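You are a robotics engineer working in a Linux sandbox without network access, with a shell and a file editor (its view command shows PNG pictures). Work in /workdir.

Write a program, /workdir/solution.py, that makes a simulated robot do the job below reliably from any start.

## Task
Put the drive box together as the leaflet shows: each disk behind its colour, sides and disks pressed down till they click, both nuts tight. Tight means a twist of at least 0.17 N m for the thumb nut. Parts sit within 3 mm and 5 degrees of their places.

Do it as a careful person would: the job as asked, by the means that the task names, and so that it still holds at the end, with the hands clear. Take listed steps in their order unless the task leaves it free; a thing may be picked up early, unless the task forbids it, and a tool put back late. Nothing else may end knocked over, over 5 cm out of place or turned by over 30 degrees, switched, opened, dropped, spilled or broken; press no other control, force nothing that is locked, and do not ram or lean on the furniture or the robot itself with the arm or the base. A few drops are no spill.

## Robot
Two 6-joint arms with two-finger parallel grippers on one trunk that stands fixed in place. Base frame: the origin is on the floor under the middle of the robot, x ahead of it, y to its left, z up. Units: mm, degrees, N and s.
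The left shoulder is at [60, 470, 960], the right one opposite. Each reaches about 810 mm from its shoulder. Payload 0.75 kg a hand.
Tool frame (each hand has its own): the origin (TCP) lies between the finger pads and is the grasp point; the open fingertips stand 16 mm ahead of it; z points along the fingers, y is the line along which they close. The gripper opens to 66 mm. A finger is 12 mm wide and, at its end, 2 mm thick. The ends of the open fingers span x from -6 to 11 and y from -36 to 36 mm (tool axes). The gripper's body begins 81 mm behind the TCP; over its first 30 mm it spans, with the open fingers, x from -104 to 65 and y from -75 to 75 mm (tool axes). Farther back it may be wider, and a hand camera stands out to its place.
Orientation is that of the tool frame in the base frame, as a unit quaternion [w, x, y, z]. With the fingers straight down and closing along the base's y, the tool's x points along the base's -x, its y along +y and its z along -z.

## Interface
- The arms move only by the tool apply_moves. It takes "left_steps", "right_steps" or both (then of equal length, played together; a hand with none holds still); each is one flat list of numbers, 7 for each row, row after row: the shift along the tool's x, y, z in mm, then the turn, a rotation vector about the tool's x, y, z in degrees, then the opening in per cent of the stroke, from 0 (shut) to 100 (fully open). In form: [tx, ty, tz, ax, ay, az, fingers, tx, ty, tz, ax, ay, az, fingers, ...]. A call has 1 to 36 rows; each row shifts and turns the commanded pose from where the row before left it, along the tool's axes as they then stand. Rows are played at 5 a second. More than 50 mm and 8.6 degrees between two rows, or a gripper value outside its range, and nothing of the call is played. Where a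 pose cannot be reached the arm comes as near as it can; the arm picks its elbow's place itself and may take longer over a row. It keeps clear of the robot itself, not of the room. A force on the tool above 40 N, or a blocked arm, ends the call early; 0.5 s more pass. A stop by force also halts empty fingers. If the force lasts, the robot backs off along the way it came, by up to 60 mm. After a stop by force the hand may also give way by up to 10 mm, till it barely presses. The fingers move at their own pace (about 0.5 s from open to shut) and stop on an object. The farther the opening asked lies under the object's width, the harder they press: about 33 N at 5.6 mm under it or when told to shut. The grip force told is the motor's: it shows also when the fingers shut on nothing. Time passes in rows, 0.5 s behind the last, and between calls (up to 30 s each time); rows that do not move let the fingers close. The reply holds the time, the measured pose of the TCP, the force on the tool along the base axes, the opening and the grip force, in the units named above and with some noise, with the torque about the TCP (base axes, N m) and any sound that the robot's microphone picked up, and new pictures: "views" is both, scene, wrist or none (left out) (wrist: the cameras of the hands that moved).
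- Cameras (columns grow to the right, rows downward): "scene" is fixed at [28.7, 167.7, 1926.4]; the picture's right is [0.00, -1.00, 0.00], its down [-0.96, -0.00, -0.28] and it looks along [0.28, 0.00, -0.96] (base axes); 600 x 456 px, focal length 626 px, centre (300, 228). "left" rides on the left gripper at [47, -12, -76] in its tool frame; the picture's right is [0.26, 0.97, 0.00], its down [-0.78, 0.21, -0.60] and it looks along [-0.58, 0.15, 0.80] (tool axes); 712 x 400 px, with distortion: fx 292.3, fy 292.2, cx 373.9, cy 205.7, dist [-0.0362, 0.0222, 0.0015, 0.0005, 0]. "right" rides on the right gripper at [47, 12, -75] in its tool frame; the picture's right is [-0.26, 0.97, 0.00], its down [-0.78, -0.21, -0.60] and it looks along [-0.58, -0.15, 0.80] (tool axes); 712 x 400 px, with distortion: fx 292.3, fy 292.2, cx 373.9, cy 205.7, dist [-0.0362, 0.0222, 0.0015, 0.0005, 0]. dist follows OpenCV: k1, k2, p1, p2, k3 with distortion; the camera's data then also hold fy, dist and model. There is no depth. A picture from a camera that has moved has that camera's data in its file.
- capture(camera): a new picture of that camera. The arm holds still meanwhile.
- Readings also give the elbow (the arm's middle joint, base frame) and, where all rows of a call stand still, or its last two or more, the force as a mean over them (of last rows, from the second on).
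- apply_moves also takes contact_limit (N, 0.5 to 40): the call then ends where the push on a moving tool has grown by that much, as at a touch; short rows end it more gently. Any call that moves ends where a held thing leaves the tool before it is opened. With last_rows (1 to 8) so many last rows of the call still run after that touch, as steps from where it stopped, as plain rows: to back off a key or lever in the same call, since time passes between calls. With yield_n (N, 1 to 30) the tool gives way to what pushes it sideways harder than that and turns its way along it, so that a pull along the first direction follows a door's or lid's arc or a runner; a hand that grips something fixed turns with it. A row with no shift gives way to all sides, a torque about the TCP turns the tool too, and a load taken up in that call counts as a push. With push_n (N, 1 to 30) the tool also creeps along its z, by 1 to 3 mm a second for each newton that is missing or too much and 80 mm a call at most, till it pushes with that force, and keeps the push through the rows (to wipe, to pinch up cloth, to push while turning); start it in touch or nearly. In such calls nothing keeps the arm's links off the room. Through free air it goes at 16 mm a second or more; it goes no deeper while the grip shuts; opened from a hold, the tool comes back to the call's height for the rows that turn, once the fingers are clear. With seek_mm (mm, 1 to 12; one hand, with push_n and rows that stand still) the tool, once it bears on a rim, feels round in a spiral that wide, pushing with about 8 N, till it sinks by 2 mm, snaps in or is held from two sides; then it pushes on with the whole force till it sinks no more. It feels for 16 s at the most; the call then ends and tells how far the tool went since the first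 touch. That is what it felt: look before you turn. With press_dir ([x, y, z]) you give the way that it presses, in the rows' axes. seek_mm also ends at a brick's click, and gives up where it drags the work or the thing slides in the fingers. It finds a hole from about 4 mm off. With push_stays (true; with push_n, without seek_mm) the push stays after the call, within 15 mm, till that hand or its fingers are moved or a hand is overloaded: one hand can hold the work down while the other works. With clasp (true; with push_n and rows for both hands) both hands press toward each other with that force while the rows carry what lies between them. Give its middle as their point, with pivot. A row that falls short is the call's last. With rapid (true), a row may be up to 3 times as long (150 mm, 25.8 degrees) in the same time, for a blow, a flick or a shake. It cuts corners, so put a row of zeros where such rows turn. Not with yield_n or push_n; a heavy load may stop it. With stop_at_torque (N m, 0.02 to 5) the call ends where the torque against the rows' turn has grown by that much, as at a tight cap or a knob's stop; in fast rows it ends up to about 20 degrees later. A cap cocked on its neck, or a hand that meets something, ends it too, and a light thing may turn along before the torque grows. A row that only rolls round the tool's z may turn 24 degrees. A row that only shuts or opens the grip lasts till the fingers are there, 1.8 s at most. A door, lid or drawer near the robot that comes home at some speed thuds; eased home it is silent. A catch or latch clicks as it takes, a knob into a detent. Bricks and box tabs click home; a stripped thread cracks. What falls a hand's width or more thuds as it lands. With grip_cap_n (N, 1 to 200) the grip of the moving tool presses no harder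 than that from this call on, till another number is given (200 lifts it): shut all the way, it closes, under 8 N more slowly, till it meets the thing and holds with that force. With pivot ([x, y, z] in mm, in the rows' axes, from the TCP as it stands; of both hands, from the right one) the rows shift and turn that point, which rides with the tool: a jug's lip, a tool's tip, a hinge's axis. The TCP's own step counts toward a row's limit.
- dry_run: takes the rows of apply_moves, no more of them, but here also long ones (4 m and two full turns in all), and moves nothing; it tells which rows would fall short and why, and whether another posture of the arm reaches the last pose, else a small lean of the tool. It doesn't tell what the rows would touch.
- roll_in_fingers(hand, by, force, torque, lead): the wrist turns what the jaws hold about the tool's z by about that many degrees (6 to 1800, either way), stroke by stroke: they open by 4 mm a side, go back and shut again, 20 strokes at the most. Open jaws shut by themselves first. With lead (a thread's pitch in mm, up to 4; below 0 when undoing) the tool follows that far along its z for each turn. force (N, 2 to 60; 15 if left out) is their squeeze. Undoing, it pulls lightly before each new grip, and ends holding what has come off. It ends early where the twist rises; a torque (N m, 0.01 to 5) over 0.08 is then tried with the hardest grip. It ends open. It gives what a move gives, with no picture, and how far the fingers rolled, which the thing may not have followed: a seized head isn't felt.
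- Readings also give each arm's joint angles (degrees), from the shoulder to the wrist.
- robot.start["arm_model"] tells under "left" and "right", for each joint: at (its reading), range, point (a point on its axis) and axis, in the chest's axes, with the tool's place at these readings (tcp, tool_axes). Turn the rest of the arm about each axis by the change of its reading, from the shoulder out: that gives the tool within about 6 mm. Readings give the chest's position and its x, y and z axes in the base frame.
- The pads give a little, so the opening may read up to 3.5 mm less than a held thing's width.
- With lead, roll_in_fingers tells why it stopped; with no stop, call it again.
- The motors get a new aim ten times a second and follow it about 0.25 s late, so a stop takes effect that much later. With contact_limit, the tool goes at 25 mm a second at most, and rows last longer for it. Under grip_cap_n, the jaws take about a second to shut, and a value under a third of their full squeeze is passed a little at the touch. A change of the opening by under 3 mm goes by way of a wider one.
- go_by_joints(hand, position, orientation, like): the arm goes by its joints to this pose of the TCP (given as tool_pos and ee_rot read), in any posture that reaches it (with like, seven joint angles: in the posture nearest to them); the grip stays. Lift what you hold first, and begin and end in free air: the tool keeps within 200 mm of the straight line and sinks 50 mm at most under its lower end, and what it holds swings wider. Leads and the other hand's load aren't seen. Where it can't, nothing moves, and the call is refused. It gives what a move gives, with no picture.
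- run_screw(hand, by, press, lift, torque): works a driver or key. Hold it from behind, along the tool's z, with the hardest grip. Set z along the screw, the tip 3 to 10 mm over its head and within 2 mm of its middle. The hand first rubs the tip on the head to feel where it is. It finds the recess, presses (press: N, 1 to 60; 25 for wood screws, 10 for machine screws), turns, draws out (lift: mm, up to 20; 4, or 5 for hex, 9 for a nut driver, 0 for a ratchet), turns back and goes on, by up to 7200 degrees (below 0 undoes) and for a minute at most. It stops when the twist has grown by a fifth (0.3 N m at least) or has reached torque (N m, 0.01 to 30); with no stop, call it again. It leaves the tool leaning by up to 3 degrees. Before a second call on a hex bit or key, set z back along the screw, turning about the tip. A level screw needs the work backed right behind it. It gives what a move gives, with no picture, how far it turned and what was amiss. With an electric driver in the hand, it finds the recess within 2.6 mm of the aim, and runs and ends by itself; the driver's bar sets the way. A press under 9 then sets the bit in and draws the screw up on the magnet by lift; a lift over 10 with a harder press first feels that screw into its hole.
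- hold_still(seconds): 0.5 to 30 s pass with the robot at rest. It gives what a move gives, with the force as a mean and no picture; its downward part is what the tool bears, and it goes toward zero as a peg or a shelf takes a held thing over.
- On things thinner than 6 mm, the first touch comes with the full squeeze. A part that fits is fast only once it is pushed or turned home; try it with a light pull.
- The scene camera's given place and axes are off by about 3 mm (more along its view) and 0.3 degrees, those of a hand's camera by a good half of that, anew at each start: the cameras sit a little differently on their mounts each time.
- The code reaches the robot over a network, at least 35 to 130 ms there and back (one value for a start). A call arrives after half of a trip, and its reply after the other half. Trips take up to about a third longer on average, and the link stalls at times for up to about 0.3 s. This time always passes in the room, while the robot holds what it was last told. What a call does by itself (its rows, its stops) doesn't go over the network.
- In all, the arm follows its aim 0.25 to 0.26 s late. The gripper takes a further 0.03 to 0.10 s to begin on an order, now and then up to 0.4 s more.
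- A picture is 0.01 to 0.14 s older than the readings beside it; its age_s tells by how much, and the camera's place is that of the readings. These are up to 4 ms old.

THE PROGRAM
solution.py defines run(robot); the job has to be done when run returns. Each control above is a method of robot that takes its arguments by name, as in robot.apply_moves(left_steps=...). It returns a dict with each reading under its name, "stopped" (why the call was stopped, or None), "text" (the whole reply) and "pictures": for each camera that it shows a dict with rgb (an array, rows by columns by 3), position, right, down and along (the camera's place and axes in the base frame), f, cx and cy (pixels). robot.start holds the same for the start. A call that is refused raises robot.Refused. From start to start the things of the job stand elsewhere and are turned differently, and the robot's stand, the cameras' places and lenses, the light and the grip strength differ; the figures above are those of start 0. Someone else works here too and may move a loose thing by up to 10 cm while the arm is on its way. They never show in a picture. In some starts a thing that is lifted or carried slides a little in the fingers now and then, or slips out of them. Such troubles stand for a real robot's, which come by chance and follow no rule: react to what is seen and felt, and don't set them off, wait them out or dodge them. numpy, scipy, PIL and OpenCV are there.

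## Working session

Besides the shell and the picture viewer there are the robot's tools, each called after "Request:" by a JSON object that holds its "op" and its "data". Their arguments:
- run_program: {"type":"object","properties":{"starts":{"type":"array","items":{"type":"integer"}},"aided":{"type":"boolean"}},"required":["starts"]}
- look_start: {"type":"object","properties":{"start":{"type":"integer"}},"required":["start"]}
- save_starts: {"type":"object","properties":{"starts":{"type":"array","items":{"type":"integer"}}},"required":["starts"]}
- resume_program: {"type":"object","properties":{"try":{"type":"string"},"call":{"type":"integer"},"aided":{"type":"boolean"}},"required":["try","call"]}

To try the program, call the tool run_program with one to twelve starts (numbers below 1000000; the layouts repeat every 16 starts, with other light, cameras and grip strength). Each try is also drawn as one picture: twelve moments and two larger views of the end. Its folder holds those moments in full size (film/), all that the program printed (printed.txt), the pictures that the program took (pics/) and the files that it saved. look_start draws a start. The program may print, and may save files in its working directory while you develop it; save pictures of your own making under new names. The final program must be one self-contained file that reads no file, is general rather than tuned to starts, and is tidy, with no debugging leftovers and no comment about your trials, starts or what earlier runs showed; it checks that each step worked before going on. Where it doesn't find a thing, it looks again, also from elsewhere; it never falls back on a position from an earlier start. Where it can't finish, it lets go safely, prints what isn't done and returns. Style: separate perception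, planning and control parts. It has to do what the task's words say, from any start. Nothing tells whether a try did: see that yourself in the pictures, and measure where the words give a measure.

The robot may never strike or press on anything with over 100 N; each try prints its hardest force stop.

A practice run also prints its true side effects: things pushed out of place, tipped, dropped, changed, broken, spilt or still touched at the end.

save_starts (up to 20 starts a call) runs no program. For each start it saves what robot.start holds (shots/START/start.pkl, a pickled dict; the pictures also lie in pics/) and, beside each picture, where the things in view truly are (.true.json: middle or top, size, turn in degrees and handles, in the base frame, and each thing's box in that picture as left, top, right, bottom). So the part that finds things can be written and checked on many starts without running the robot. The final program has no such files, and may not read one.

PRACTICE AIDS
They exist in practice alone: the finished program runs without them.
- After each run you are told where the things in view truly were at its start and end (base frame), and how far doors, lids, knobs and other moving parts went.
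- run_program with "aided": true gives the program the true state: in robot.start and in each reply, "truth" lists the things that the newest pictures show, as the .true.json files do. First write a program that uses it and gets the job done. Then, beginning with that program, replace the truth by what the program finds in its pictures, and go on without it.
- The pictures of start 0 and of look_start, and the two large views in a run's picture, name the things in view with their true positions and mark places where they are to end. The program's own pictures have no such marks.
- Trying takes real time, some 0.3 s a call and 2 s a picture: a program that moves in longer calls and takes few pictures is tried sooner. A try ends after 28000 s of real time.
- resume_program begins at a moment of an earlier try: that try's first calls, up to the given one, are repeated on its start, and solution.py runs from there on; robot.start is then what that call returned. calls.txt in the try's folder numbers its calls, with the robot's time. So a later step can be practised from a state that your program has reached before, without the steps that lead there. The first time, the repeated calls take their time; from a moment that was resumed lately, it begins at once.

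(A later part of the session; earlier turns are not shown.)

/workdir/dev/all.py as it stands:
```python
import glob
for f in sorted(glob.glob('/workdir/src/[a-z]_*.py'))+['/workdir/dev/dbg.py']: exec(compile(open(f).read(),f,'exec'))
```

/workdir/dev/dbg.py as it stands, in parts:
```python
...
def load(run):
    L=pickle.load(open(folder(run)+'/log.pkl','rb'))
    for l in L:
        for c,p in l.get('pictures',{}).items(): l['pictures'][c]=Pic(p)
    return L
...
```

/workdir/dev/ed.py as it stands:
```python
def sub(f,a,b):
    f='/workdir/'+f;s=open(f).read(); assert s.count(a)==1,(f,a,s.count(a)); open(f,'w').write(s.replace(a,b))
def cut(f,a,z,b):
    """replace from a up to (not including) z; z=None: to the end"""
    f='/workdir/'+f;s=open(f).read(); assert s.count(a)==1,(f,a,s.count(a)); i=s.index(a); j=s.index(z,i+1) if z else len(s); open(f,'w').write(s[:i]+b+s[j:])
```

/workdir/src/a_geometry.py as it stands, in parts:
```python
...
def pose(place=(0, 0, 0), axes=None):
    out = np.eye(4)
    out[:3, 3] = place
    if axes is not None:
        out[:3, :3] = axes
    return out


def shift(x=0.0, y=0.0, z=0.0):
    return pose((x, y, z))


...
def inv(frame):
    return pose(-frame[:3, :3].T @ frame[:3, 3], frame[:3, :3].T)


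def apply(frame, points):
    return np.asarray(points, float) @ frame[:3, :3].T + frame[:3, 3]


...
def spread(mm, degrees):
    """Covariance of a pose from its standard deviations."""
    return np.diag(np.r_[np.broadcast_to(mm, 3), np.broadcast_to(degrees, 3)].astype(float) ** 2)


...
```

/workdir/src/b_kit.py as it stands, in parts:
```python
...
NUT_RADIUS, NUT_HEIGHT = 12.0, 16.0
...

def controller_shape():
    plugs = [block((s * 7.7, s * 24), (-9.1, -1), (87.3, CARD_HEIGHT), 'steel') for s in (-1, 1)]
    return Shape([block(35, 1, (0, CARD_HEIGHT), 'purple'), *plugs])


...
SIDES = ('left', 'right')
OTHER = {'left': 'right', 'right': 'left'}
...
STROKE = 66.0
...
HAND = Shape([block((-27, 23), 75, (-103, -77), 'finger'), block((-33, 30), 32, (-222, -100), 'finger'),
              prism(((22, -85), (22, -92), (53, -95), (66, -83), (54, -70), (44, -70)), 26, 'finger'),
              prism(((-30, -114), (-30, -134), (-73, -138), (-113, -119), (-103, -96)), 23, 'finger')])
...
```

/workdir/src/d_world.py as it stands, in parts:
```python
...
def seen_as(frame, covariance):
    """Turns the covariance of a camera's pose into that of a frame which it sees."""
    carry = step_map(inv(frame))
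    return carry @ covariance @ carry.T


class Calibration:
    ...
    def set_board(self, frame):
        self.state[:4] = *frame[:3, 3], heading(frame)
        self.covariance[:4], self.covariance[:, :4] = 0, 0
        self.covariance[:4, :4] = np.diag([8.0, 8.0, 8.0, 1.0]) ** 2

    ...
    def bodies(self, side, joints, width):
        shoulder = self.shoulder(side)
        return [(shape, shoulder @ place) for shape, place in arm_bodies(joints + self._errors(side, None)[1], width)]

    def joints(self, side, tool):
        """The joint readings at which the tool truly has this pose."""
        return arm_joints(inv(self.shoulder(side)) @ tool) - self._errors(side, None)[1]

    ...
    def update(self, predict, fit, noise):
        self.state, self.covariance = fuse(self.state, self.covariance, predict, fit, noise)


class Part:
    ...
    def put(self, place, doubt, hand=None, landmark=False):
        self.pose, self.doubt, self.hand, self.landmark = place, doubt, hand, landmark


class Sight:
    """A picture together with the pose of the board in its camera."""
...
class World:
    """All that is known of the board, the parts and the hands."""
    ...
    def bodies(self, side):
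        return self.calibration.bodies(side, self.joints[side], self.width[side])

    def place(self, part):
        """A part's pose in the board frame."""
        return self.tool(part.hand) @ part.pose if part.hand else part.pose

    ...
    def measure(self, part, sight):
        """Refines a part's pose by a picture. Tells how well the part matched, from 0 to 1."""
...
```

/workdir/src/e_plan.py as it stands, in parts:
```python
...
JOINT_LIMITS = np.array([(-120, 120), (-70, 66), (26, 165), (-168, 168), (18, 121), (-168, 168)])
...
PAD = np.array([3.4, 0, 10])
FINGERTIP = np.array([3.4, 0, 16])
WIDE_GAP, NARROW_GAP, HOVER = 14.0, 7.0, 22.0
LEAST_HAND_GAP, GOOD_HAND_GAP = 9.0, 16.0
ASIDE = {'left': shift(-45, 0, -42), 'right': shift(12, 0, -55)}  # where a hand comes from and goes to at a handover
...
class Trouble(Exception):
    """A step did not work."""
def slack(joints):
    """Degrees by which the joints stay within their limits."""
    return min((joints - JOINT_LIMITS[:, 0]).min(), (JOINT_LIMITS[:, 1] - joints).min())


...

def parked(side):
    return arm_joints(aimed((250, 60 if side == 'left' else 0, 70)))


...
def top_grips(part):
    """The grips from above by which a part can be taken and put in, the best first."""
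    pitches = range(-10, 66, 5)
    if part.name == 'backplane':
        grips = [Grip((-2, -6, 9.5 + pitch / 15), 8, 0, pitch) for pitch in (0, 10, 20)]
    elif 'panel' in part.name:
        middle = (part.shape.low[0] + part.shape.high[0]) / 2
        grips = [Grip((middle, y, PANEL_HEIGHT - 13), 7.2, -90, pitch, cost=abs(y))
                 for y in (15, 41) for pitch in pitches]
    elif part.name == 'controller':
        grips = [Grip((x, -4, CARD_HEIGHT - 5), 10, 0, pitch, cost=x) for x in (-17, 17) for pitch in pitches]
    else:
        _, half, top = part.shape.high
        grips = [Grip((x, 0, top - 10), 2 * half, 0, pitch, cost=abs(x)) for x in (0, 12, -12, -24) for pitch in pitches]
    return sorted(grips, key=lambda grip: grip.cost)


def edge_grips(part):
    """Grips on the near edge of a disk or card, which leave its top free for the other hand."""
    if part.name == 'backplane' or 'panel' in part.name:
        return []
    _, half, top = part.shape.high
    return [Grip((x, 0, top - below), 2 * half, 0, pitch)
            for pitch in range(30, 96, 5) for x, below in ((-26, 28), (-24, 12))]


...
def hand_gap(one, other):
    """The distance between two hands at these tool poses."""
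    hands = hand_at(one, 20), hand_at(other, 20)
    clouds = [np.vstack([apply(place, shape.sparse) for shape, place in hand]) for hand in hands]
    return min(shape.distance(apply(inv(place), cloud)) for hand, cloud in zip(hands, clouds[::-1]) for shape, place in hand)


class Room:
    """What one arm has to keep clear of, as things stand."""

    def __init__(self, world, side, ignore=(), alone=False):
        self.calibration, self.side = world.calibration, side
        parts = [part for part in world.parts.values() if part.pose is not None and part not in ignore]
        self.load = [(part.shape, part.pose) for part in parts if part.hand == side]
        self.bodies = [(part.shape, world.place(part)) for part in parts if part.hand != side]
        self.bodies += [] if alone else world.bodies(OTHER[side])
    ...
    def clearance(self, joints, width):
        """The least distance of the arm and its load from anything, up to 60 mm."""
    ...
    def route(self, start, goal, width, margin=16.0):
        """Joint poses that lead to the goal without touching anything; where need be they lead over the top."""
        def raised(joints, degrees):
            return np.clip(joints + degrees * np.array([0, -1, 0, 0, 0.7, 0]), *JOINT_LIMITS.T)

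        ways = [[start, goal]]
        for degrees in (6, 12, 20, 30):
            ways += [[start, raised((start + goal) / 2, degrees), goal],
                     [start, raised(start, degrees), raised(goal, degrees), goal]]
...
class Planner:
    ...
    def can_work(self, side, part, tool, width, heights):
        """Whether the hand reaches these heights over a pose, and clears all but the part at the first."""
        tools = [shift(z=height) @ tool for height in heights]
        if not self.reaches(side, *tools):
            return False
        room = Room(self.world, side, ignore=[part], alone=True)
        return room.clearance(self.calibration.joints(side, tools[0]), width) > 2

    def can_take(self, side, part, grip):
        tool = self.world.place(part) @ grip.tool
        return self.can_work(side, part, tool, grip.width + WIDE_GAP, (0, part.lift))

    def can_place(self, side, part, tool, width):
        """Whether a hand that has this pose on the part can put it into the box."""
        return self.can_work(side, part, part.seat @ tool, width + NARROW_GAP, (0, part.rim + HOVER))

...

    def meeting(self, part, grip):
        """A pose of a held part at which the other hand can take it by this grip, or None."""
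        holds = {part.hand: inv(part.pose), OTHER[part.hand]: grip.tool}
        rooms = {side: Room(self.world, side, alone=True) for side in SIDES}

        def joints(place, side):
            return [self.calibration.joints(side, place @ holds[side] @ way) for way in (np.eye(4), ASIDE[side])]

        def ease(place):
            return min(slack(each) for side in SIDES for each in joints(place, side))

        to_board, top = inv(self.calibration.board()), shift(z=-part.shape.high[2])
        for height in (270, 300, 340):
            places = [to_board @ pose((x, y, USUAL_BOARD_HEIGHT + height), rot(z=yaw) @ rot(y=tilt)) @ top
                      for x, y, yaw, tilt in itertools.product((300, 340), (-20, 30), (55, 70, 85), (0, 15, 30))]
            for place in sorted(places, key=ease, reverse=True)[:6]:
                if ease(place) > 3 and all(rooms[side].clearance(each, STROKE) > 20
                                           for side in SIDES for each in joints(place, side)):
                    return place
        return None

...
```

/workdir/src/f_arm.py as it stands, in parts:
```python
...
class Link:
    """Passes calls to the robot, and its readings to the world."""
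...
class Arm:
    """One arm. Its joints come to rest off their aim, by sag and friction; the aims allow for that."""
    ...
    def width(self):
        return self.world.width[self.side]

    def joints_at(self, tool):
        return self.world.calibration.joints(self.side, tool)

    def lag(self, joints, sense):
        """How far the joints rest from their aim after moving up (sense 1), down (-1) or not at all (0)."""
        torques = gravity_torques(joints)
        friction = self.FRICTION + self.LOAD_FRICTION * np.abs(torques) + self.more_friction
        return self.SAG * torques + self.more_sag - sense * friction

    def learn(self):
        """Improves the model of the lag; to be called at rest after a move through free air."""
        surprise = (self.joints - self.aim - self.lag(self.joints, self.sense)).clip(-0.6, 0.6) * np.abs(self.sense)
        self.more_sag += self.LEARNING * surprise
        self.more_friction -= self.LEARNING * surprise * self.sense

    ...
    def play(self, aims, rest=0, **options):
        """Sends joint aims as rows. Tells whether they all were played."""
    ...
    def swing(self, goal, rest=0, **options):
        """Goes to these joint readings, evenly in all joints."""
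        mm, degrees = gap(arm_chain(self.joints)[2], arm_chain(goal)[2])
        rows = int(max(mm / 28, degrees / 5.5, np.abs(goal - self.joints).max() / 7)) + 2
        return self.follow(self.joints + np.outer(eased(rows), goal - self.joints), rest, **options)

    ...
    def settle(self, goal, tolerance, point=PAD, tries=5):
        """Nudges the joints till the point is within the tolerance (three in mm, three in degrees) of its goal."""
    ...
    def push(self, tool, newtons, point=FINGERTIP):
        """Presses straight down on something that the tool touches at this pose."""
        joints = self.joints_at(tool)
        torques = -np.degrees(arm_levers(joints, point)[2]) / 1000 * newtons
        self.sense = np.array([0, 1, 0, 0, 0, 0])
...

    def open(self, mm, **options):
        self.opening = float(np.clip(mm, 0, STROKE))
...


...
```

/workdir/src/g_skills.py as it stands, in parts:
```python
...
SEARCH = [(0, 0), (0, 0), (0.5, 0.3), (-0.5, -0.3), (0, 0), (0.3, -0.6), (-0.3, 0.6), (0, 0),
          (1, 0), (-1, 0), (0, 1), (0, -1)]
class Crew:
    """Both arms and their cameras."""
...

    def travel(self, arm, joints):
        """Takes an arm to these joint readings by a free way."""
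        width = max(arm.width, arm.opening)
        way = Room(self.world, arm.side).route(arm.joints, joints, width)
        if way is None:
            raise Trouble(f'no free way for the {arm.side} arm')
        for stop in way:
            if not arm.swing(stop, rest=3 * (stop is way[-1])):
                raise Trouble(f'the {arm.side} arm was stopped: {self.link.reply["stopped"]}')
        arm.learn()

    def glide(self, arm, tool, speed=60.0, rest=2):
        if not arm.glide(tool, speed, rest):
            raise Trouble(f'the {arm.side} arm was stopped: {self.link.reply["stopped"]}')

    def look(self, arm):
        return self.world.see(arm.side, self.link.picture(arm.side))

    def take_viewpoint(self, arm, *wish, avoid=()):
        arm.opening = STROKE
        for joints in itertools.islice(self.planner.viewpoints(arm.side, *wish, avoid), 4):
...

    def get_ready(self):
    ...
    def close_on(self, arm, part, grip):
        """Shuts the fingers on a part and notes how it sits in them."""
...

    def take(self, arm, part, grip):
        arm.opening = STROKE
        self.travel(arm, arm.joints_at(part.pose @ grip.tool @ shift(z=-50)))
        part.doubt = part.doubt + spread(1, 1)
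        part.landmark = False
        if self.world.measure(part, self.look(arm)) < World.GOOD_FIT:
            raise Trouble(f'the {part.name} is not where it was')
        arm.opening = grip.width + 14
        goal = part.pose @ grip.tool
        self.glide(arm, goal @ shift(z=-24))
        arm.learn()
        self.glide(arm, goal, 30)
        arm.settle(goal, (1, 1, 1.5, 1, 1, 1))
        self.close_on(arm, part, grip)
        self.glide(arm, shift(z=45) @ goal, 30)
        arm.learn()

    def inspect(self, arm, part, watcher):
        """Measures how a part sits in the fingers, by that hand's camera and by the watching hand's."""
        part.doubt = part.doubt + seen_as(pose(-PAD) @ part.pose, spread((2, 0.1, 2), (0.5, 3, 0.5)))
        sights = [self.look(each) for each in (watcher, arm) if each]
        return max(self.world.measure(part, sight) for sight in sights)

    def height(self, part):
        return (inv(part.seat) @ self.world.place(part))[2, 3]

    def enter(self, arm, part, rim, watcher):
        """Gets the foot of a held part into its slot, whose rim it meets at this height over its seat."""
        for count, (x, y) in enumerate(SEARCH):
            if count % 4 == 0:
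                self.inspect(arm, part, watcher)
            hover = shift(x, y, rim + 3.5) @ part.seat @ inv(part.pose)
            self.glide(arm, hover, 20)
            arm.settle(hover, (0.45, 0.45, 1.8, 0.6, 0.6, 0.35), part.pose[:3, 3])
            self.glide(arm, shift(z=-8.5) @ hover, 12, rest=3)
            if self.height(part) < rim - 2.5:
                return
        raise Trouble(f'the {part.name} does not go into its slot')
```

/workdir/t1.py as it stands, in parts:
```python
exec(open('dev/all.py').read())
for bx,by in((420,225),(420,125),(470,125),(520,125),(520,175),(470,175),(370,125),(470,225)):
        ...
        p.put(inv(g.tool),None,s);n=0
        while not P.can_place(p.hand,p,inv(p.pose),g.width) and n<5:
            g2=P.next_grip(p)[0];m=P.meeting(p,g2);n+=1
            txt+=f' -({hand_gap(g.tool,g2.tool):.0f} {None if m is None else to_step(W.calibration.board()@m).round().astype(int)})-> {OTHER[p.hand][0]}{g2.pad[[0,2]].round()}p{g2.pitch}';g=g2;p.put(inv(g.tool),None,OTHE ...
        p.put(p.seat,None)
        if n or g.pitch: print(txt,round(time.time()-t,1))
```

```bash
cd /workdir && cat > t2.py <<'E'
exec(open('dev/all.py').read())
W=World();W.calibration.set_board(shift(420,225,752));P=Planner(W)
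for s in SIDES: W.joints[s]=parked(s);W.width[s]=66
for p in list(W.parts.values())[:10]:
    if p.name in('yellow disk','red disk','controller','filter','fan'):
        r=Room(W,'left',[p],True)
        for x in sorted({g.pad[0] for g in top_grips(p)}):
          for extra in (0,4,7):
            print(p.name,x,extra,[round(float(r.clearance(W.calibration.joints('left',p.seat@g.tool),g.width+extra)),1) for g in sorted(top_grips(p),key=lambda g:g.pitch) if g.pad[0]==x and g.pitch%10==0])
    p.put(p.seat,None)
E
python3 t2.py
```

```text
red disk -24.0 0 [1.4, -0.5, -0.4, -2.2, -3.8, -4.3, -4.3, -4.3]
red disk -24.0 4 [1.5, 1.5, 0.4, -2.1, -4.2, -4.1, -4.1, -4.1]
red disk -24.0 7 [1.3, 0.7, 0.2, -2.2, -3.0, -3.2, -3.2, -3.0]
red disk -12.0 0 [13.1, 10.6, 7.7, 4.3, 0.7, -0.7, -4.1, -5.1]
red disk -12.0 4 [13.1, 10.6, 7.7, 4.3, 0.6, -1.8, -4.1, -4.4]
red disk -12.0 7 [13.1, 10.6, 7.7, 4.3, 0.7, -3.2, -4.1, -5.3]
red disk 0.0 0 [14.5, 18.0, 15.4, 12.0, 7.8, 3.5, -1.8, -6.9]
red disk 0.0 4 [14.5, 18.0, 15.4, 12.0, 7.8, 3.5, -1.7, -6.9]
red disk 0.0 7 [14.5, 18.0, 15.4, 12.0, 7.8, 3.5, -1.6, -6.9]
red disk 12.0 0 [4.4, 7.7, 10.6, 12.8, 12.2, 9.1, 1.3, -6.5]
red disk 12.0 4 [4.4, 7.7, 10.6, 12.8, 12.2, 9.1, 1.3, -6.5]
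red disk 12.0 7 [4.4, 7.7, 10.6, 12.8, 12.2, 9.1, 1.3, -6.4]
yellow disk -24.0 0 [1.4, -0.5, -0.4, -2.2, -3.5, -3.4, -3.4, -3.5]
yellow disk -24.0 4 [1.5, 1.5, 0.6, -2.1, -4.2, -4.1, -4.1, -4.1]
yellow disk -24.0 7 [1.4, 0.9, 0.4, -2.1, -3.8, -4.8, -4.7, -4.7]
yellow disk -12.0 0 [6.0, 6.8, 6.1, 4.3, 0.9, -0.7, -4.1, -4.9]
yellow disk -12.0 4 [4.2, 5.0, 4.2, 3.6, 0.6, -1.6, -3.2, -5.3]
yellow disk -12.0 7 [2.8, 3.6, 2.8, 2.2, 0.6, -3.0, -4.1, -4.1]
yellow disk 0.0 0 [5.9, 6.8, 6.0, 4.6, 3.8, 1.7, -1.8, -6.7]
yellow disk 0.0 4 [4.1, 5.0, 4.2, 3.6, 2.0, 1.0, -1.7, -6.9]
yellow disk 0.0 7 [3.1, 3.6, 2.8, 2.2, 0.7, -0.0, -2.2, -6.9]
yellow disk 12.0 0 [4.4, 6.8, 6.0, 4.6, 3.8, 1.7, -0.6, -6.5]
yellow disk 12.0 4 [4.1, 5.0, 4.2, 3.6, 1.9, 1.0, -0.9, -6.5]
yellow disk 12.0 7 [3.1, 3.6, 2.8, 2.2, 0.8, -0.0, -2.2, -6.4]
controller -17.0 0 [6.6, 5.1, 2.0, -1.4, -3.6, -4.9, -5.2, -5.3]
controller -17.0 4 [4.8, 5.1, 1.9, -1.3, -4.9, -5.1, -5.5, -5.5]
controller -17.0 7 [3.4, 4.1, 1.9, -1.3, -3.5, -4.8, -5.2, -5.3]
controller 17.0 0 [-0.1, 2.0, 5.2, 5.3, 3.5, 1.8, -1.4, -8.8]
controller 17.0 4 [0.1, 2.0, 4.9, 3.5, 2.5, 0.8, -2.0, -9.1]
controller 17.0 7 [-0.4, 2.9, 3.5, 2.1, 1.4, -0.5, -2.9, -8.3]
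filter -24.0 0 [1.0, -2.5, -4.7, -5.2, -5.6, -5.6, -5.5, -3.7]
filter -24.0 4 [0.8, -2.4, -4.7, -4.7, -4.7, -4.7, -4.7, -4.5]
filter -24.0 7 [-0.6, -2.6, -3.2, -3.7, -3.9, -3.8, -3.6, -3.6]
filter -12.0 0 [-1.6, -0.0, 2.7, 0.1, -3.0, -4.9, -4.5, -4.9]
filter -12.0 4 [-2.0, -0.0, 0.8, -0.3, -3.0, -4.0, -3.9, -4.1]
filter -12.0 7 [-2.6, -0.9, -0.6, -1.0, -3.0, -3.1, -3.2, -3.3]
filter 0.0 0 [-0.5, -0.0, -0.5, -0.2, -0.1, -3.2, -7.5, -7.8]
filter 0.0 4 [-0.8, -0.5, -0.8, -1.8, -1.0, -3.1, -8.1, -8.3]
filter 0.0 7 [-1.8, -1.9, -1.8, -1.8, -2.4, -3.0, -6.7, -8.3]
filter 12.0 0 [0.7, -0.0, -1.6, -1.9, -1.7, -2.1, -6.4, -10.4]
filter 12.0 4 [0.7, -0.3, -2.0, -2.9, -2.9, -2.9, -6.5, -9.7]
filter 12.0 7 [-0.5, -0.7, -2.3, -3.1, -3.2, -3.1, -6.4, -9.5]
fan -24.0 0 [0.8, -2.4, -4.4, -5.5, -5.7, -5.6, -4.7, -4.5]
fan -24.0 4 [0.2, -1.7, -2.4, -4.6, -4.9, -4.9, -4.9, -3.0]
fan -24.0 7 [-1.2, -1.0, -2.4, -3.7, -3.8, -3.7, -3.4, -3.5]
fan -12.0 0 [-2.0, -0.7, 1.5, 0.6, -2.0, -3.6, -3.6, -3.8]
fan -12.0 4 [-3.4, -1.1, 0.1, -0.9, -1.8, -2.2, -2.0, -1.8]
fan -12.0 7 [-4.1, -2.2, -1.3, -1.6, -2.8, -3.0, -3.1, -3.0]
fan 0.0 0 [-1.3, -0.8, -0.9, -2.0, 0.3, -2.3, -7.3, -7.5]
fan 0.0 4 [-2.5, -2.7, -2.5, -2.2, -1.5, -3.2, -8.1, -8.6]
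fan 0.0 7 [-3.9, -4.1, -3.9, -3.6, -2.9, -3.3, -7.8, -8.0]
fan 12.0 0 [0.5, -0.7, -2.0, -3.0, -3.0, -2.0, -6.4, -10.7]
fan 12.0 4 [0.1, -0.8, -2.7, -3.8, -4.0, -3.8, -6.4, -10.2]
fan 12.0 7 [-1.3, -1.7, -4.1, -5.2, -5.3, -5.2, -6.4, -10.3]
```

```bash
cd /workdir && python3 - <<'E'
exec(open('dev/ed.py').read())
cut('src/e_plan.py','    def can_place','    def meeting','''    def drop(self, side, part, tool, width):
        """How far over its seat a hand with this pose on the part has to let go of it; infinite if it can't."""
        for height in range(0, LARGEST_DROP + 1, 2):
            if self.can_work(side, part, part.seat @ tool, width + NARROW_GAP, (height, part.rim + HOVER)):
                return height
        return np.inf

    def placing_grips(self, side, part):
        """The grips by which this hand can put a part in, each with its cost, the best first."""
        costs = [(grip.cost + 5 * self.drop(side, part, grip.tool, grip.width), grip) for grip in top_grips(part)]
        return sorted((each for each in costs if each[0] < np.inf), key=lambda each: each[0])

    def first_grip(self, part):
        """The hand and the grip for taking a part up: one that can also put it in, or else hand it over well."""
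        finals = {side: self.placing_grips(side, part) for side in SIDES}
        for side in SIDES:
            for cost, grip in finals[side]:
                if grip.pitch <= 35 and self.can_take(side, part, grip):
                    return side, grip
        firsts = [grip for grip in edge_grips(part) if self.can_take('right', part, grip)]
        if not firsts or not finals['left']:
            raise Trouble(f'the {part.name} is out of reach')
        return 'right', max(firsts, key=lambda first: max(
            min(hand_gap(first.tool, final.tool), GOOD_HAND_GAP) - cost / 20 for cost, final in finals['left'][:14]))

    def next_grips(self, part):
        """The grips by which the other hand can take a part over. Where it can't put it in so, it hands it back."""
        def room(grip):
            return min(hand_gap(inv(part.pose), grip.tool), GOOD_HAND_GAP)

        if part.hand == 'left':
            options = [(20 * abs(grip.pitch - 85), grip) for grip in edge_grips(part)]
        else:
            options = self.placing_grips('left', part) + [(1000 + grip.cost, grip) for grip in top_grips(part)]
        rated = [(cost / 20 - room(grip), grip) for cost, grip in options if room(grip) > LEAST_HAND_GAP]
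        return [grip for _, grip in sorted(rated, key=lambda each: each[0])]

''')
sub('src/e_plan.py','WIDE_GAP, NARROW_GAP, HOVER = 14.0, 7.0, 22.0','WIDE_GAP, NARROW_GAP, HOVER, LARGEST_DROP = 14.0, 4.0, 20.0, 12')
sub('src/e_plan.py','top - 10), 2 * half','top - 9), 2 * half')
E
sed -i 's/P.can_place(p.hand,p,inv(p.pose),g.width)/P.drop(p.hand,p,inv(p.pose),g.width)<99/; s/next_grip(/next_grips(/; s/        p.put(p.seat,None)/        d=P.drop(p.hand,p,inv(p.pose),g.width);p.put(p.seat,None)/; s/if n or g.pitch: print(txt,/if n or g.pitch or d: print(txt,"drop",d,/' t1.py; python3 t1.py
```

```text
== 420 225
red disk: l[ 0. 97.]p35 drop 0 1.1
yellow disk: l[ 0. 97.]p10 drop 0 1.1
green disk: r[-24.  94.]p50 -(18 [282 -20 930 -18  26  68])-> l[12. 97.]p0 drop 0 2.2
blue disk: l[ 0. 97.]p20 drop 0 1.1
filter: l[-12.  91.]p10 drop 4 1.6
fan: l[-12.  91.]p20 drop 6 1.7
== 420 125
red disk: r[-24.  94.]p50 -(18 [282 -20 930 -18  26  68])-> l[12. 97.]p0 drop 0 2.8
yellow disk: r[-24.  94.]p50 -(18 [282 -20 930 -18  26  68])-> l[12. 97.]p0 drop 0 2.5
green disk: r[-24.  94.]p50 -(18 [282 -20 930 -18  26  68])-> l[12. 97.]p0 drop 0 2.5
blue disk: r[-24.  94.]p50 -(18 [282 -20 930 -18  26  68])-> l[12. 97.]p0 drop 0 2.6
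controller: l[-17.  95.]p15 drop 4 0.8
filter: r[-24.  88.]p40 -(17 [291   6 925  -9  13  70])-> l[12. 91.]p-10 drop 4 4.4
fan: r[-26.  72.]p70 -(17 [336 -20 935 -22  24  83])-> l[ 0. 91.]p5 -(14 [298 -46 925 -11  12  84])-> r[-26.  72.]p85 -(25 [338 -46 925 -11  12  84])-> l[12. 91.]p0 -(25 [338 -46 925 -11  12  84])-> r[-26.  72.]p85 -(25 [338 -46 925 -11  12  84])-> l[12. 91.]p0 drop inf 7.8
== 470 125
red disk: r[-24.  94.]p50 -(18 [282 -20 930 -18  26  68])-> l[12. 97.]p0 drop 0 2.3
yellow disk: r[-24.  94.]p50 -(18 [282 -20 930 -18  26  68])-> l[12. 97.]p0 drop 0 2.4
green disk: r[-24.  94.]p50 -(18 [282 -20 930 -18  26  68])-> l[12. 97.]p0 drop 0 2.2
blue disk: r[-24.  94.]p50 -(18 [282 -20 930 -18  26  68])-> l[12. 97.]p0 -(25 [338 -47 920 -11  12  84])-> r[-26.  78.]p85 -(25 [298 -47 920 -11  12  84])-> l[12. 97.]p5 drop 0 3.2
controller: l[17. 95.]p35 drop 4 0.6
filter: r[-24.  88.]p40 -(17 [291   6 925  -9  13  70])-> l[12. 91.]p-10 drop 4 3.7
fan: r[-26.  72.]p70 -(17 [336 -20 935 -22  24  83])-> l[ 0. 91.]p5 -(14 [298 -46 925 -11  12  84])-> r[-26.  72.]p85 -(25 [338 -46 925 -11  12  84])-> l[12. 91.]p0 -(25 [338 -46 925 -11  12  84])-> r[-26.  72.]p85 -(25 [338 -46 925 -11  12  84])-> l[12. 91.]p0 drop inf 7.0
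== 520 125
rear panel: l[-2. 97.]p10 drop 0 0.3
red disk: r[-24.  94.]p50 -(10 [282 -20 930 -18  26  68])-> l[ 0. 97.]p0 drop 0 2.4
yellow disk: r[-24.  94.]p50 -(18 [282 -20 930 -18  26  68])-> l[12. 97.]p0 -(25 [338 -47 920 -11  12  84])-> r[-26.  78.]p85 -(16 [335 -23 930 -22  24  83])-> l[ 0. 97.]p20 drop 0 3.3Traceback (most recent call last):
  File "/workdir/t1.py", line 9, in <module>
    g2=P.next_grips(p)[0];m=P.meeting(p,g2);n+=1
       ~~~~~~~~~~~~~~~^^^
IndexError: list index out of range
```

```bash
cd /workdir && python3 - <<'E'
exec(open('dev/ed.py').read())
cut('src/e_plan.py','    def first_grip','    def meeting','''    def taking_over(self, side, part):
        """The grips by which this hand may take a part over, each with its cost. The left hand prefers those that
        let it put the part in; failing these it holds the part while the right hand takes a better grip."""
        if side == 'right':
            return [(4 * abs(grip.pitch - 85) + grip.pad[2], grip) for grip in edge_grips(part)]
        stopgaps = [(1000 + grip.cost, grip) for grip in top_grips(part) if grip.pitch <= 0 < grip.pad[0]]
        return self.placing_grips(side, part) + stopgaps

    def first_grip(self, part):
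        """The hand and the grip for taking a part up: one that can also put it in, or else hand it over well."""
        for side in SIDES:
            for _, grip in self.placing_grips(side, part):
                if grip.pitch <= 35 and self.can_take(side, part, grip):
                    return side, grip
        options = self.taking_over('left', part)
        firsts = [(cost, first) for first in edge_grips(part) if self.can_take('right', part, first)
                  for cost, _ in beside(first.tool, options)[:1]]
        if not firsts:
            raise Trouble(f'the {part.name} is out of reach')
        return 'right', cheapest_first(firsts)[0][1]

''')
sub('src/e_plan.py','''        return sorted((each for each in costs if each[0] < np.inf), key=lambda each: each[0])
''','''        return cheapest_first(costs)
''')
sub('src/e_plan.py','''class Room:''','''def cheapest_first(options):
    """Sorts (cost, thing) pairs, and leaves out those of infinite cost."""
    return sorted((option for option in options if option[0] < np.inf), key=lambda option: option[0])


def beside(tool, options):
    """Those of the (cost, grip) options that leave room for another hand at this pose, the best first."""
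    gaps = [min(hand_gap(tool, grip.tool), GOOD_HAND_GAP) for _, grip in options]
    return cheapest_first((cost - 20 * room, grip) for room, (cost, grip) in zip(gaps, options) if room > LEAST_HAND_GAP)


class Room:''')
sub('src/e_plan.py','((-26, 28), (-24, 12))','((-26, 28), (-24, 12), (-26, 45))')
sub('src/e_plan.py','14.0, 4.0, 20.0, 12','14.0, 4.0, 14.0, 12')
E
sed -i 's/g2=P.next_grips(p)\[0\]/g2=beside(inv(p.pose),P.taking_over(OTHER[p.hand],p))[0][1]/; s/ {None if m is None else to_step(W.calibration.board()@m).round().astype(int)}/{"" if m is not None else " NOMEET"}/' t1.py; python3 t1.py
```

```text
== 420 225
red disk: l[ 0. 97.]p35 drop 0 0.9
yellow disk: l[ 0. 97.]p10 drop 0 1.4
green disk: r[-24.  94.]p50 -(18)-> l[12. 97.]p0 drop 0 4.3
blue disk: l[ 0. 97.]p20 drop 0 1.0
filter: l[-12.  91.]p10 drop 4 1.6
fan: l[-12.  91.]p20 drop 6 1.8
== 420 125
red disk: r[-24.  94.]p50 -(18)-> l[12. 97.]p0 drop 0 3.8
yellow disk: r[-24.  94.]p50 -(18)-> l[12. 97.]p0 drop 0 3.5
green disk: r[-24.  94.]p50 -(18)-> l[12. 97.]p0 drop 0 3.7
blue disk: r[-24.  94.]p50 -(18)-> l[12. 97.]p0 drop 0 3.9
controller: l[-17.  95.]p15 drop 4 0.5
filter: r[-24.  88.]p40 -(17)-> l[12. 91.]p-10 drop 4 6.6
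fan: r[-12.  91.]p35 drop 12 2.2
== 470 125
red disk: r[-24.  94.]p50 -(18)-> l[12. 97.]p0 drop 0 3.6
yellow disk: r[-24.  94.]p50 -(18)-> l[12. 97.]p0 drop 0 3.7
green disk: r[-24.  94.]p50 -(18)-> l[12. 97.]p0 drop 0 4.0
blue disk: r[-24.  94.]p50 -(10)-> l[ 0. 97.]p0 drop 0 3.8
controller: l[17. 95.]p35 drop 4 0.5
filter: r[-24.  88.]p40 -(17)-> l[12. 91.]p-10 drop 4 6.6
fan: r[-26.  55.]p80 -(18)-> l[-12.  91.]p15 drop 6 5.6
== 520 125
rear panel: l[-2. 97.]p10 drop 0 0.2
red disk: r[-24.  94.]p50 -(10)-> l[ 0. 97.]p0 drop 0 3.2
yellow disk: r[-24.  94.]p50 -(18)-> l[12. 97.]p0 -(31)-> r[-26.  61.]p85 -(24)-> l[ 0. 97.]p5 drop 0 4.5
green disk: r[-24.  94.]p50 -(18)-> l[12. 97.]p0 -(31)-> r[-26.  61.]p85 -(24)-> l[ 0. 97.]p10 drop 0 4.7
blue disk: r[-24.  94.]p50 -(18)-> l[12. 97.]p0 -(31)-> r[-26.  61.]p85 -(26)-> l[ 0. 97.]p15 drop 0 4.6
controller: r[-26.  72.]p70 -(18)-> l[17. 95.]p25 drop 0 2.2
filter: r[-26.  55.]p80 -(20)-> l[-12.  91.]p10 drop 4 6.4
fan: r[-26.  55.]p80 -(15)-> l[-12.  91.]p25 drop 8 3.5
== 520 175
red disk: r[-24.  94.]p50 -(18)-> l[12. 97.]p0 drop 0 3.9Traceback (most recent call last):
  File "/workdir/t1.py", line 6, in <module>
    t=time.time();s,g=P.first_grip(p);txt=f'{p.name}: {s[0]}{g.pad[[0,2]].round()}p{g.pitch}'
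                      ~~~~~~~~~~~~^^^
  File "/workdir/src/e_plan.py", line 197, in first_grip
    raise Trouble(f'the {part.name} is out of reach')
Trouble: the yellow disk is out of reach
```

```bash
cd /workdir && cat > t2.py <<'E'
exec(open('dev/all.py').read())
W=World();W.calibration.set_board(shift(520,175,752));P=Planner(W)
for s in SIDES: W.joints[s]=parked(s);W.width[s]=66
for p in list(W.parts.values())[:10]:
    if edge_grips(p):
        r=Room(W,'right',[p],True)
        for z in sorted({g.pad[2] for g in edge_grips(p)})[1:]:
            print(p.name,z,[(g.pitch,round(r.clearance(q:=W.calibration.joints('right',p.pose@g.tool),g.width+14)),round(slack(W.calibration.joints('right',shift(z=50)@p.pose@g.tool)))) for g in edge_grips(p) if g.pad[2]==z and 35<g.pitch<70])
        print('   L',[(int(g.pad[0]),g.pitch,int(c)) for c,g in P.placing_grips('left',p) if P.can_take('left',p,g)])
    p.put(p.seat,None)
E
python3 t2.py
```

```text
red disk 78.0 [(40, 6, 18), (45, -1, 19), (50, -10, 20), (55, -9, 21), (60, -9, 20), (65, -9, 20)]
red disk 94.0 [(40, 13, 19), (45, 13, 20), (50, 6, 21), (55, -3, 22), (60, -11, 22), (65, -11, 21)]
   L []
yellow disk 78.0 [(40, 4, -15), (45, -1, -15), (50, -10, -6), (55, -10, 1), (60, -12, 3), (65, -8, 4)]
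yellow disk 94.0 [(40, 4, -15), (45, 10, -15), (50, 6, -15), (55, -3, 2), (60, -11, 4), (65, -11, 5)]
   L [(0, 50, 80), (-12, 50, 112)]
green disk 78.0 [(40, 7, 25), (45, -1, 24), (50, -10, 22), (55, -9, 21), (60, -6, 22), (65, -2, 24)]
green disk 94.0 [(40, 22, 26), (45, 15, 25), (50, 6, 23), (55, -3, 22), (60, -11, 22), (65, -9, 24)]
   L []
blue disk 78.0 [(40, 6, 8), (45, -1, 11), (50, -5, 12), (55, -7, 13), (60, -10, 13), (65, -10, 13)]
blue disk 94.0 [(40, 22, 8), (45, 15, 11), (50, 6, 13), (55, -3, 14), (60, -5, 14), (65, -5, 14)]
   L []
controller 72.0 [(40, 26, 21), (45, 27, 22), (50, 27, 22), (55, 28, 21), (60, 28, 20), (65, 28, 19)]
controller 88.0 [(40, 27, 22), (45, 27, 23), (50, 27, 23), (55, 27, 22), (60, 27, 22), (65, 27, 21)]
   L [(-17, 20, 43), (17, 30, 47), (-17, 25, 58), (17, 35, 72), (-17, 30, 73), (17, 40, 77), (17, 45, 92), (17, 50, 107), (17, 55, 122), (17, 60, 137)]
filter 72.0 [(40, 24, 30), (45, 24, 30), (50, 25, 30), (55, 25, 29), (60, 25, 28), (65, 25, 27)]
filter 88.0 [(40, 25, 31), (45, 25, 32), (50, 25, 31), (55, 25, 31), (60, 25, 30), (65, 25, 29)]
   L [(0, 45, 105)]
fan 72.0 [(40, 24, 25), (45, 24, 25), (50, 24, 25), (55, 24, 27), (60, 24, 30), (65, 24, 34)]
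fan 88.0 [(40, 24, 27), (45, 24, 26), (50, 24, 26), (55, 24, 28), (60, 24, 30), (65, 24, 34)]
   L []
```

```bash
cd /workdir && python3 - <<'E'
exec(open('dev/ed.py').read())
cut('src/e_plan.py','    def can_take','    def drop','''    def can_take(self, side, part, grip):
        tool = self.world.place(part) @ grip.tool
        return (apply(tool, HAND.corners)[:, 2].min() > NUT_HEIGHT + 6
                and self.can_work(side, part, tool, grip.width + WIDE_GAP, (0, part.lift))
                and self.can_work(side, part, tool @ STAND_OFF, STROKE, (0,)))

''')
cut('src/e_plan.py','    def first_grip','    def meeting','''    def first_grip(self, part):
        """The hand and the grip for taking a part up: one that can also put it in, or else hand it over well."""
        direct = cheapest_first((cost, (side, grip)) for side in SIDES for cost, grip in self.placing_grips(side, part)
                                if self.can_take(side, part, grip))
        if direct and direct[0][0] < HANDOVER_COST:
            return direct[0][1]
        options = self.taking_over('left', part)
        indirect = cheapest_first((cost, ('right', grip)) for grip in edge_grips(part)
                                  if self.can_take('right', part, grip) for cost, _ in beside(grip.tool, options)[:1])
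        if not indirect + direct:
            raise Trouble(f'the {part.name} is out of reach')
        return (indirect + direct)[0][1]

''')
sub('src/e_plan.py','LEAST_HAND_GAP, GOOD_HAND_GAP = 9.0, 16.0','LEAST_HAND_GAP, GOOD_HAND_GAP, HANDOVER_COST = 9.0, 16.0, 75\nSTAND_OFF = shift(z=-50)')
sub('src/e_plan.py','''        def raised(joints, degrees):
            return np.clip(joints + degrees * np.array([0, -1, 0, 0, 0.7, 0]), *JOINT_LIMITS.T)

''','')
sub('src/e_plan.py','''def parked(side):''','''def raised(joints, degrees):
    """The same posture with the arm lifted at the shoulder, which is within reach even at full stretch."""
    return np.clip(joints + degrees * np.array([0, -1, 0, 0, 0.7, 0]), *JOINT_LIMITS.T)


def parked(side):''')
cut('src/g_skills.py','    def travel','    def glide','''    def travel(self, arm, joints):
        """Takes an arm to these joint readings by a free way. The other arm makes way if it is idle."""
        other, width = self.arms[OTHER[arm.side]], max(arm.width, arm.opening)
        room = Room(self.world, arm.side)
        crowded = room.clearance(joints, width) < min(18, Room(self.world, arm.side, alone=True).clearance(joints, width))
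        way = room.route(arm.joints, joints, width)
        if (crowded or not way) and not self.world.load(other.side) and np.abs(other.joints - parked(other.side)).max() > 5:
            self.take_way(other, Room(self.world, other.side).route(other.joints, parked(other.side), STROKE))
            way = Room(self.world, arm.side).route(arm.joints, joints, width)
        self.take_way(arm, way)

    def take_way(self, arm, way):
        if not way:
            raise Trouble(f'no free way for the {arm.side} arm')
        for stop in way:
            if not arm.swing(stop, rest=3 * (stop is way[-1])):
                raise Trouble(f'the {arm.side} arm was stopped: {self.link.reply["stopped"]}')
        arm.learn()

''')
cut('src/g_skills.py','    def take(self',None,'''    def take(self, arm, part, grip):
        arm.opening = STROKE
        self.travel(arm, arm.joints_at(part.pose @ grip.tool @ STAND_OFF))
        part.doubt = part.doubt + spread(1, 1)
        part.landmark = False
        if self.world.measure(part, self.look(arm)) < World.GOOD_FIT:
            raise Trouble(f'the {part.name} is not where it was')
        arm.opening = grip.width + WIDE_GAP
        goal = part.pose @ grip.tool
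        self.glide(arm, goal @ shift(z=-28))
        arm.learn()
        self.glide(arm, goal, 30)
        arm.settle(goal, (1, 1, 1.5, 1, 1, 1))
        self.close_on(arm, part, grip)
        self.glide(arm, shift(z=part.lift) @ goal, 30)
        arm.learn()

    def hand_over(self, part):
        """Passes a part to the other hand, and returns that hand's grip."""
        giver, taker = self.arms[part.hand], self.arms[OTHER[part.hand]]
        options = self.planner.taking_over(taker.side, part)
        grips = beside(inv(part.pose), options)
        place = self.planner.meeting(part, grips[0][1]) if grips else None
        if place is None:
            raise Trouble(f'the {part.name} cannot be handed over')
        grip = grips[0][1]
        self.travel(giver, giver.joints_at(place @ inv(part.pose)))
        taker.opening = STROKE
        self.travel(taker, taker.joints_at(self.world.place(part) @ grip.tool @ ASIDE[taker.side]))
        self.inspect(giver, part, None)
        part.doubt = part.doubt + spread(1.5, 0.7)
        if self.world.measure(part, self.look(taker)) < World.GOOD_FIT:
            raise Trouble(f'the {taker.side} hand does not see the {part.name}')
        goal = self.world.place(part) @ grip.tool
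        taker.opening = grip.width + WIDE_GAP
        self.glide(taker, goal, 35)
        taker.settle(goal, (1, 1, 1.5, 1, 1, 1))
        self.close_on(taker, part, grip)
        giver.open(grip.width + WIDE_GAP + 6)
        self.glide(giver, giver.tool @ ASIDE[giver.side])
        return grip

    def inspect(self, arm, part, watcher):
        """Measures how a part sits in the fingers, by that hand's camera and by the watching hand's."""
        part.doubt = part.doubt + seen_as(pose(-PAD) @ part.pose, spread((2, 0.1, 2), (0.5, 3, 0.5)))
        sights = [self.look(each) for each in (watcher, arm) if each]
        return max(self.world.measure(part, sight) for sight in sights)

    def height(self, part):
        return (inv(part.seat) @ self.world.place(part))[2, 3]

    def enter(self, arm, part, watcher):
        """Gets the foot of a held part into its slot."""
        depth = min(part.rim, 8)
        for count, (x, y) in enumerate(SEARCH):
            if count % 4 == 0:
                self.inspect(arm, part, watcher)
            hover = shift(x, y, part.rim + 3.5) @ part.seat @ inv(part.pose)
            self.glide(arm, hover, 20)
            arm.settle(hover, (0.5, 0.5, 1.8, 0.6, 0.6, 0.35), part.pose[:3, 3])
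            self.glide(arm, shift(z=-3.5 - depth) @ hover, 12, rest=3)
            if self.height(part) < part.rim - depth / 2:
                return
        raise Trouble(f'the {part.name} does not go into its slot')

    def fetch(self, part):
        side, grip = self.planner.first_grip(part)
        self.take(self.arms[side], part, grip)
        for _ in range(5):
            drop = self.planner.drop(part.hand, part, inv(part.pose), grip.width)
            if drop < np.inf:
                return self.arms[part.hand], grip, drop
            grip = self.hand_over(part)
        raise Trouble(f'no grip on the {part.name} lets a hand put it in')

    def insert(self, part):
        arm, grip, drop = self.fetch(part)
        watcher = self.arms[OTHER[arm.side]]

        def tool_at(height):
            return shift(z=height) @ part.seat @ inv(part.pose)

        self.travel(arm, raised(arm.joints_at(tool_at(part.rim + HOVER)), 2.5))
        self.take_viewpoint(watcher, apply(part.seat, (0, 0, part.rim + 15)), 280, 50 if arm.side == 'left' else -70, 30,
                            avoid=self.world.calibration.bodies(arm.side, arm.joints_at(tool_at(0)), STROKE))
        self.inspect(arm, part, watcher)
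        self.glide(arm, tool_at(part.rim + 10), 30)
        arm.learn()
        self.enter(arm, part, watcher)
        if part.rim > 20:
            self.glide(arm, tool_at(part.rim - 30), 30)
            self.glide(arm, tool_at(max(drop, 6)), 40)
        heard = len(self.link.sounds)
        self.glide(arm, tool_at(drop), 15)
        if 'disk' in part.name or 'panel' in part.name:
            for newtons in (5, 10, 16, 22):
                if len(self.link.sounds) == heard:
                    arm.push(tool_at(0), newtons)
            arm.push(tool_at(0), 0)
        arm.open(grip.width + NARROW_GAP)
        away = tool_at(drop + 35)
        part.put(part.seat, spread((0.5, 0.5, 3), 1))
        self.glide(arm, away, 40)
        arm.open(STROKE)
        for each in (arm, watcher):
            self.world.measure(part, self.look(each))
        part.landmark = True
''')
sub('src/d_world.py','''    def place(self, part):''','''    def load(self, side):
        return next((part for part in self.parts.values() if part.hand == side), None)

    def place(self, part):''')
E
python3 t1.py | grep -v "disk: r\[-24.  94.\]p50 -(18)-> l\[12. 97.\]p0 drop"
cat > dev/mock.py <<'E'
# kinematic mock: perfect arms, no vision; reports planning failures and the least clearance
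exec(open('/workdir/dev/all.py').read())
class R: start={};Refused=KeyError
STAT=dict(rows=0,calls=0,low=[])
def _play(self,aims,rest=0,**o):
    W=self.world;STAT['calls']+=1;STAT['rows']+=len(aims)+rest
    room=Room(W,self.side,ignore=[p for p in W.parts.values() if p.name==CUR[0]])
    W.width[self.side]=max(self.opening,GW[0])
    for q in aims:
        q=q+self.lag(q,self.sense)
        if slack(q)<-3: STAT['low'].append(('LIMIT',self.side,q.round()))
        c=room.clearance(q,W.width[self.side])
        if c<2: STAT['low'].append((self.side,round(c,1),sys._getframe(3).f_code.co_name,sys._getframe(4).f_lineno))
        W.joints[self.side]=q
    self.aim=W.joints[self.side];return True
CUR=[''];GW=[9.]
Arm.play=_play;Arm.lag=lambda s,j,x:np.zeros(6);Arm.learn=Arm.set_aim=lambda s:None
def _push(s,tool,n,*a,**k): s.link.sounds.append('snap');return s.play([s.joints_at(tool)])
Arm.push=_push
_co=Crew.close_on
def co(s,arm,part,grip,*a,**k): GW[0]=grip.width;return _co(s,arm,part,grip,*a,**k)
Crew.close_on=co
Link.picture=lambda s,c:None;World.see=lambda s,*a:Sight(a[0],None,None,1.);World.measure=lambda s,*a:1.;World.see_fingers=lambda *a:True
def crew(bx,by):
    c=Crew(R);W=c.world;W.calibration.set_board(shift(bx,by,752));World.find_board=lambda *a:Sight('scene',None,None,1.)
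    for s in SIDES: W.joints[s]=parked(s);W.width[s]=66
    return c
E
cat > t2.py <<'E'
exec(open('dev/mock.py').read())
for b in((420,225),(420,125),(470,125),(520,125),(520,175),(470,175),(370,125),(470,225)):
    c=crew(*b);c.get_ready();print('==',b);t=time.time()
    for p in list(c.world.parts.values())[:10]:
        CUR[0]=p.name;STAT['low']=[]
        try: c.insert(p)
        except Trouble as e: print(p.name,'TROUBLE',e);p.put(p.seat,p.doubt)
        if STAT['low']: print(p.name,STAT['low'][:4])
    print(STAT['calls'],STAT['rows']/5,round(time.time()-t));STAT.update(rows=0,calls=0)
E
python3 t2.py
```

```text
== 420 225
red disk: l[ 0. 97.]p35 drop 0 1.0
yellow disk: l[ 0. 97.]p10 drop 0 1.1
blue disk: l[ 0. 97.]p20 drop 0 1.1
filter: l[-12.  91.]p10 drop 4 1.8
fan: l[-12.  91.]p20 drop 6 1.7
== 420 125
yellow disk: l[ 0. 97.]p40 drop 2 1.0
controller: l[-17.  95.]p15 drop 4 0.8
filter: r[-24.  88.]p40 -(17)-> l[12. 91.]p-10 drop 4 5.8
fan: r[-26.  55.]p70 -(12)-> l[-12.  91.]p5 drop 12 5.8
== 470 125
blue disk: r[-24.  94.]p50 -(10)-> l[ 0. 97.]p0 drop 0 3.3
controller: l[17. 95.]p35 drop 4 0.6
filter: r[-24.  88.]p40 -(17)-> l[12. 91.]p-10 drop 4 6.6
fan: r[-26.  72.]p50 -(21)-> l[12. 91.]p0 -(31)-> r[-26.  55.]p85 -(19)-> l[-12.  91.]p15 drop 6 6.6
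== 520 125
rear panel: l[-2. 97.]p10 drop 0 0.3
red disk: r[-24.  94.]p50 -(10)-> l[ 0. 97.]p0 drop 0 2.7
yellow disk: r[-24.  94.]p50 -(18)-> l[12. 97.]p0 -(31)-> r[-26.  61.]p85 -(24)-> l[ 0. 97.]p5 drop 0 5.1
green disk: r[-24.  94.]p50 -(18)-> l[12. 97.]p0 -(31)-> r[-26.  61.]p85 -(24)-> l[ 0. 97.]p10 drop 0 4.7
blue disk: r[-24.  94.]p50 -(18)-> l[12. 97.]p0 -(31)-> r[-26.  61.]p85 -(26)-> l[ 0. 97.]p15 drop 0 4.4
controller: r[-26.  72.]p70 -(18)-> l[17. 95.]p25 drop 0 2.4
filter: r[-26.  55.]p65 -(17)-> l[ 0. 91.]p0 drop 12 4.8
fan: r[-26.  72.]p50 -(21)-> l[12. 91.]p0 -(31)-> r[-26.  55.]p85 -(19)-> l[-12.  91.]p25 drop 8 5.0
== 520 175
yellow disk: l[ 0. 97.]p50 drop 6 2.1
green disk: r[-24.  94.]p50 -(10)-> l[ 0. 97.]p0 drop 0 3.7
blue disk: r[-24.  94.]p50 -(18)-> l[12. 97.]p0 -(31)-> r[-26.  61.]p85 -(24)-> l[ 0. 97.]p5 drop 0 4.0
controller: l[-17.  95.]p20 drop 8 0.6
filter: r[-24.  88.]p40 -(17)-> l[12. 91.]p-10 drop 4 6.5
fan: r[-26.  72.]p50 -(21)-> l[12. 91.]p0 -(31)-> r[-26.  55.]p85 -(19)-> l[-12.  91.]p15 drop 6 6.0
== 470 175
yellow disk: l[ 0. 97.]p35 drop 2 1.2
controller: l[-17.  95.]p10 drop 2 0.7
filter: r[-24.  88.]p40 -(17)-> l[12. 91.]p-10 drop 4 6.8
fan: r[-26.  55.]p70 -(12)-> l[-12.  91.]p5 drop 12 5.9
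== 370 125
yellow disk: l[ 0. 97.]p30 drop 0 1.2
controller: l[-17.  95.]p5 drop 0 1.1
filter: r[-24.  88.]p40 -(17)-> l[12. 91.]p-10 drop 4 7.3
fan: r[-24.  88.]p40 -(17)-> l[12. 91.]p-10 drop 4 7.9
== 470 225
red disk: l[ 0. 97.]p50 drop 4 1.1
yellow disk: l[ 0. 97.]p20 drop 0 1.3
blue disk: l[ 0. 97.]p35 drop 2 1.4
filter: l[-12.  91.]p10 drop 4 2.2
fan: r[-26.  55.]p70 -(12)-> l[-12.  91.]p5 drop 12 6.4
== (420, 225)
rear panel TROUBLE no free way for the left arm
200 329.8 32
== (420, 125)
rear panel TROUBLE no free way for the left armTraceback (most recent call last):
  File "/workdir/t2.py", line 6, in <module>
    try: c.insert(p)
         ~~~~~~~~^^^
  File "/workdir/src/g_skills.py", line 176, in insert
    arm.push(tool_at(0), newtons)
    ~~~~~~~~^^^^^^^^^^^^^^^^^^^^^
  File "<string>", line 18, in _push
  File "<string>", line 13, in _play
ValueError: call stack is not deep enough
```

```bash
cd /workdir && python3 - <<'E'
exec(open('dev/ed.py').read())
sub('dev/mock.py',"sys._getframe(3).f_code.co_name,sys._getframe(4).f_lineno","[f'{f.name}:{f.lineno}' for f in __import__('traceback').extract_stack() if 'g_sk' in f.filename or 'h_job' in f.filename][-3:-1]")
E
cat > t3.py <<'E'
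exec(open('dev/mock.py').read())
c=crew(420,225);c.get_ready();ps=list(c.world.parts.values());CUR[0]='backplane';c.insert(ps[0]);CUR[0]=ps[1].name
_fw=Room.free_way
def fw(s,way,w,m):
    r=_fw(s,way,w,m);print(r,[[round(s.clearance(a+t*(b-a),w)) for t in np.linspace(0,1,9)] for a,b in zip(way,way[1:])]);return r
Room.free_way=fw
c.insert(ps[1])
E
python3 t3.py 2>&1 | cut -c1-200 | head -14
```

```text
False [[21, 12, -2, -5, 9, 15, 12, 5, 19]]
False [[21, 20, 15, 10, 5, 0, -3, 3, 12], [12, 19, 26, 18, 11, 8, 10, 14, 19]]
False [[21, 20, 22, 28, 31, 33, 35, 35, 34], [34, 26, 12, -1, 12, 27, 28, 36, 45], [45, 40, 35, 32, 30, 27, 24, 22, 19]]
False [[21, 22, 18, 15, 12, 9, 18, 33, 48], [48, 43, 38, 33, 28, 22, 17, 17, 19]]
True [[21, 22, 31, 35, 34, 36, 34, 35, 34], [34, 27, 28, 38, 48, 58, 60, 60, 60], [60, 60, 60, 54, 45, 35, 30, 24, 19]]
False [[18, 20, 13, 1, -2, -2, -2, 9, 25]]
False [[18, 23, 28, 20, 12, 6, 0, -2, -2], [-2, -1, -2, -1, -2, 0, 7, 15, 25]]
False [[18, 22, 27, 31, 35, 39, 40, 40, 40], [40, 29, 12, -1, -2, -1, -2, 2, 17], [17, 18, 19, 20, 21, 22, 23, 24, 25]]
False [[18, 28, 28, 20, 12, 5, 1, -1, 3], [3, 1, -1, -1, -2, -2, 5, 14, 25]]
False [[18, 27, 35, 40, 40, 39, 38, 38, 37], [37, 30, 13, 2, 3, 5, 7, 8, 12], [12, 11, 12, 15, 17, 19, 21, 23, 25]]
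False [[18, 34, 29, 20, 12, 9, 20, 37, 55], [55, 41, 25, 10, 0, -2, 3, 13, 25]]
False [[18, 32, 40, 39, 38, 37, 35, 34, 46], [46, 42, 47, 51, 55, 52, 55, 57, 33], [33, 33, 31, 13, 12, 15, 18, 22, 25]]
False [[18, 37, 29, 20, 17, 41, 60, 60, 60], [60, 60, 60, 49, 28, 3, 0, 11, 25]]
False [[18, 39, 39, 37, 35, 41, 58, 60, 60], [60, 60, 60, 60, 60, 60, 60, 36, 19], [19, 20, 31, 32, 31, 14, 15, 20, 25]]
```

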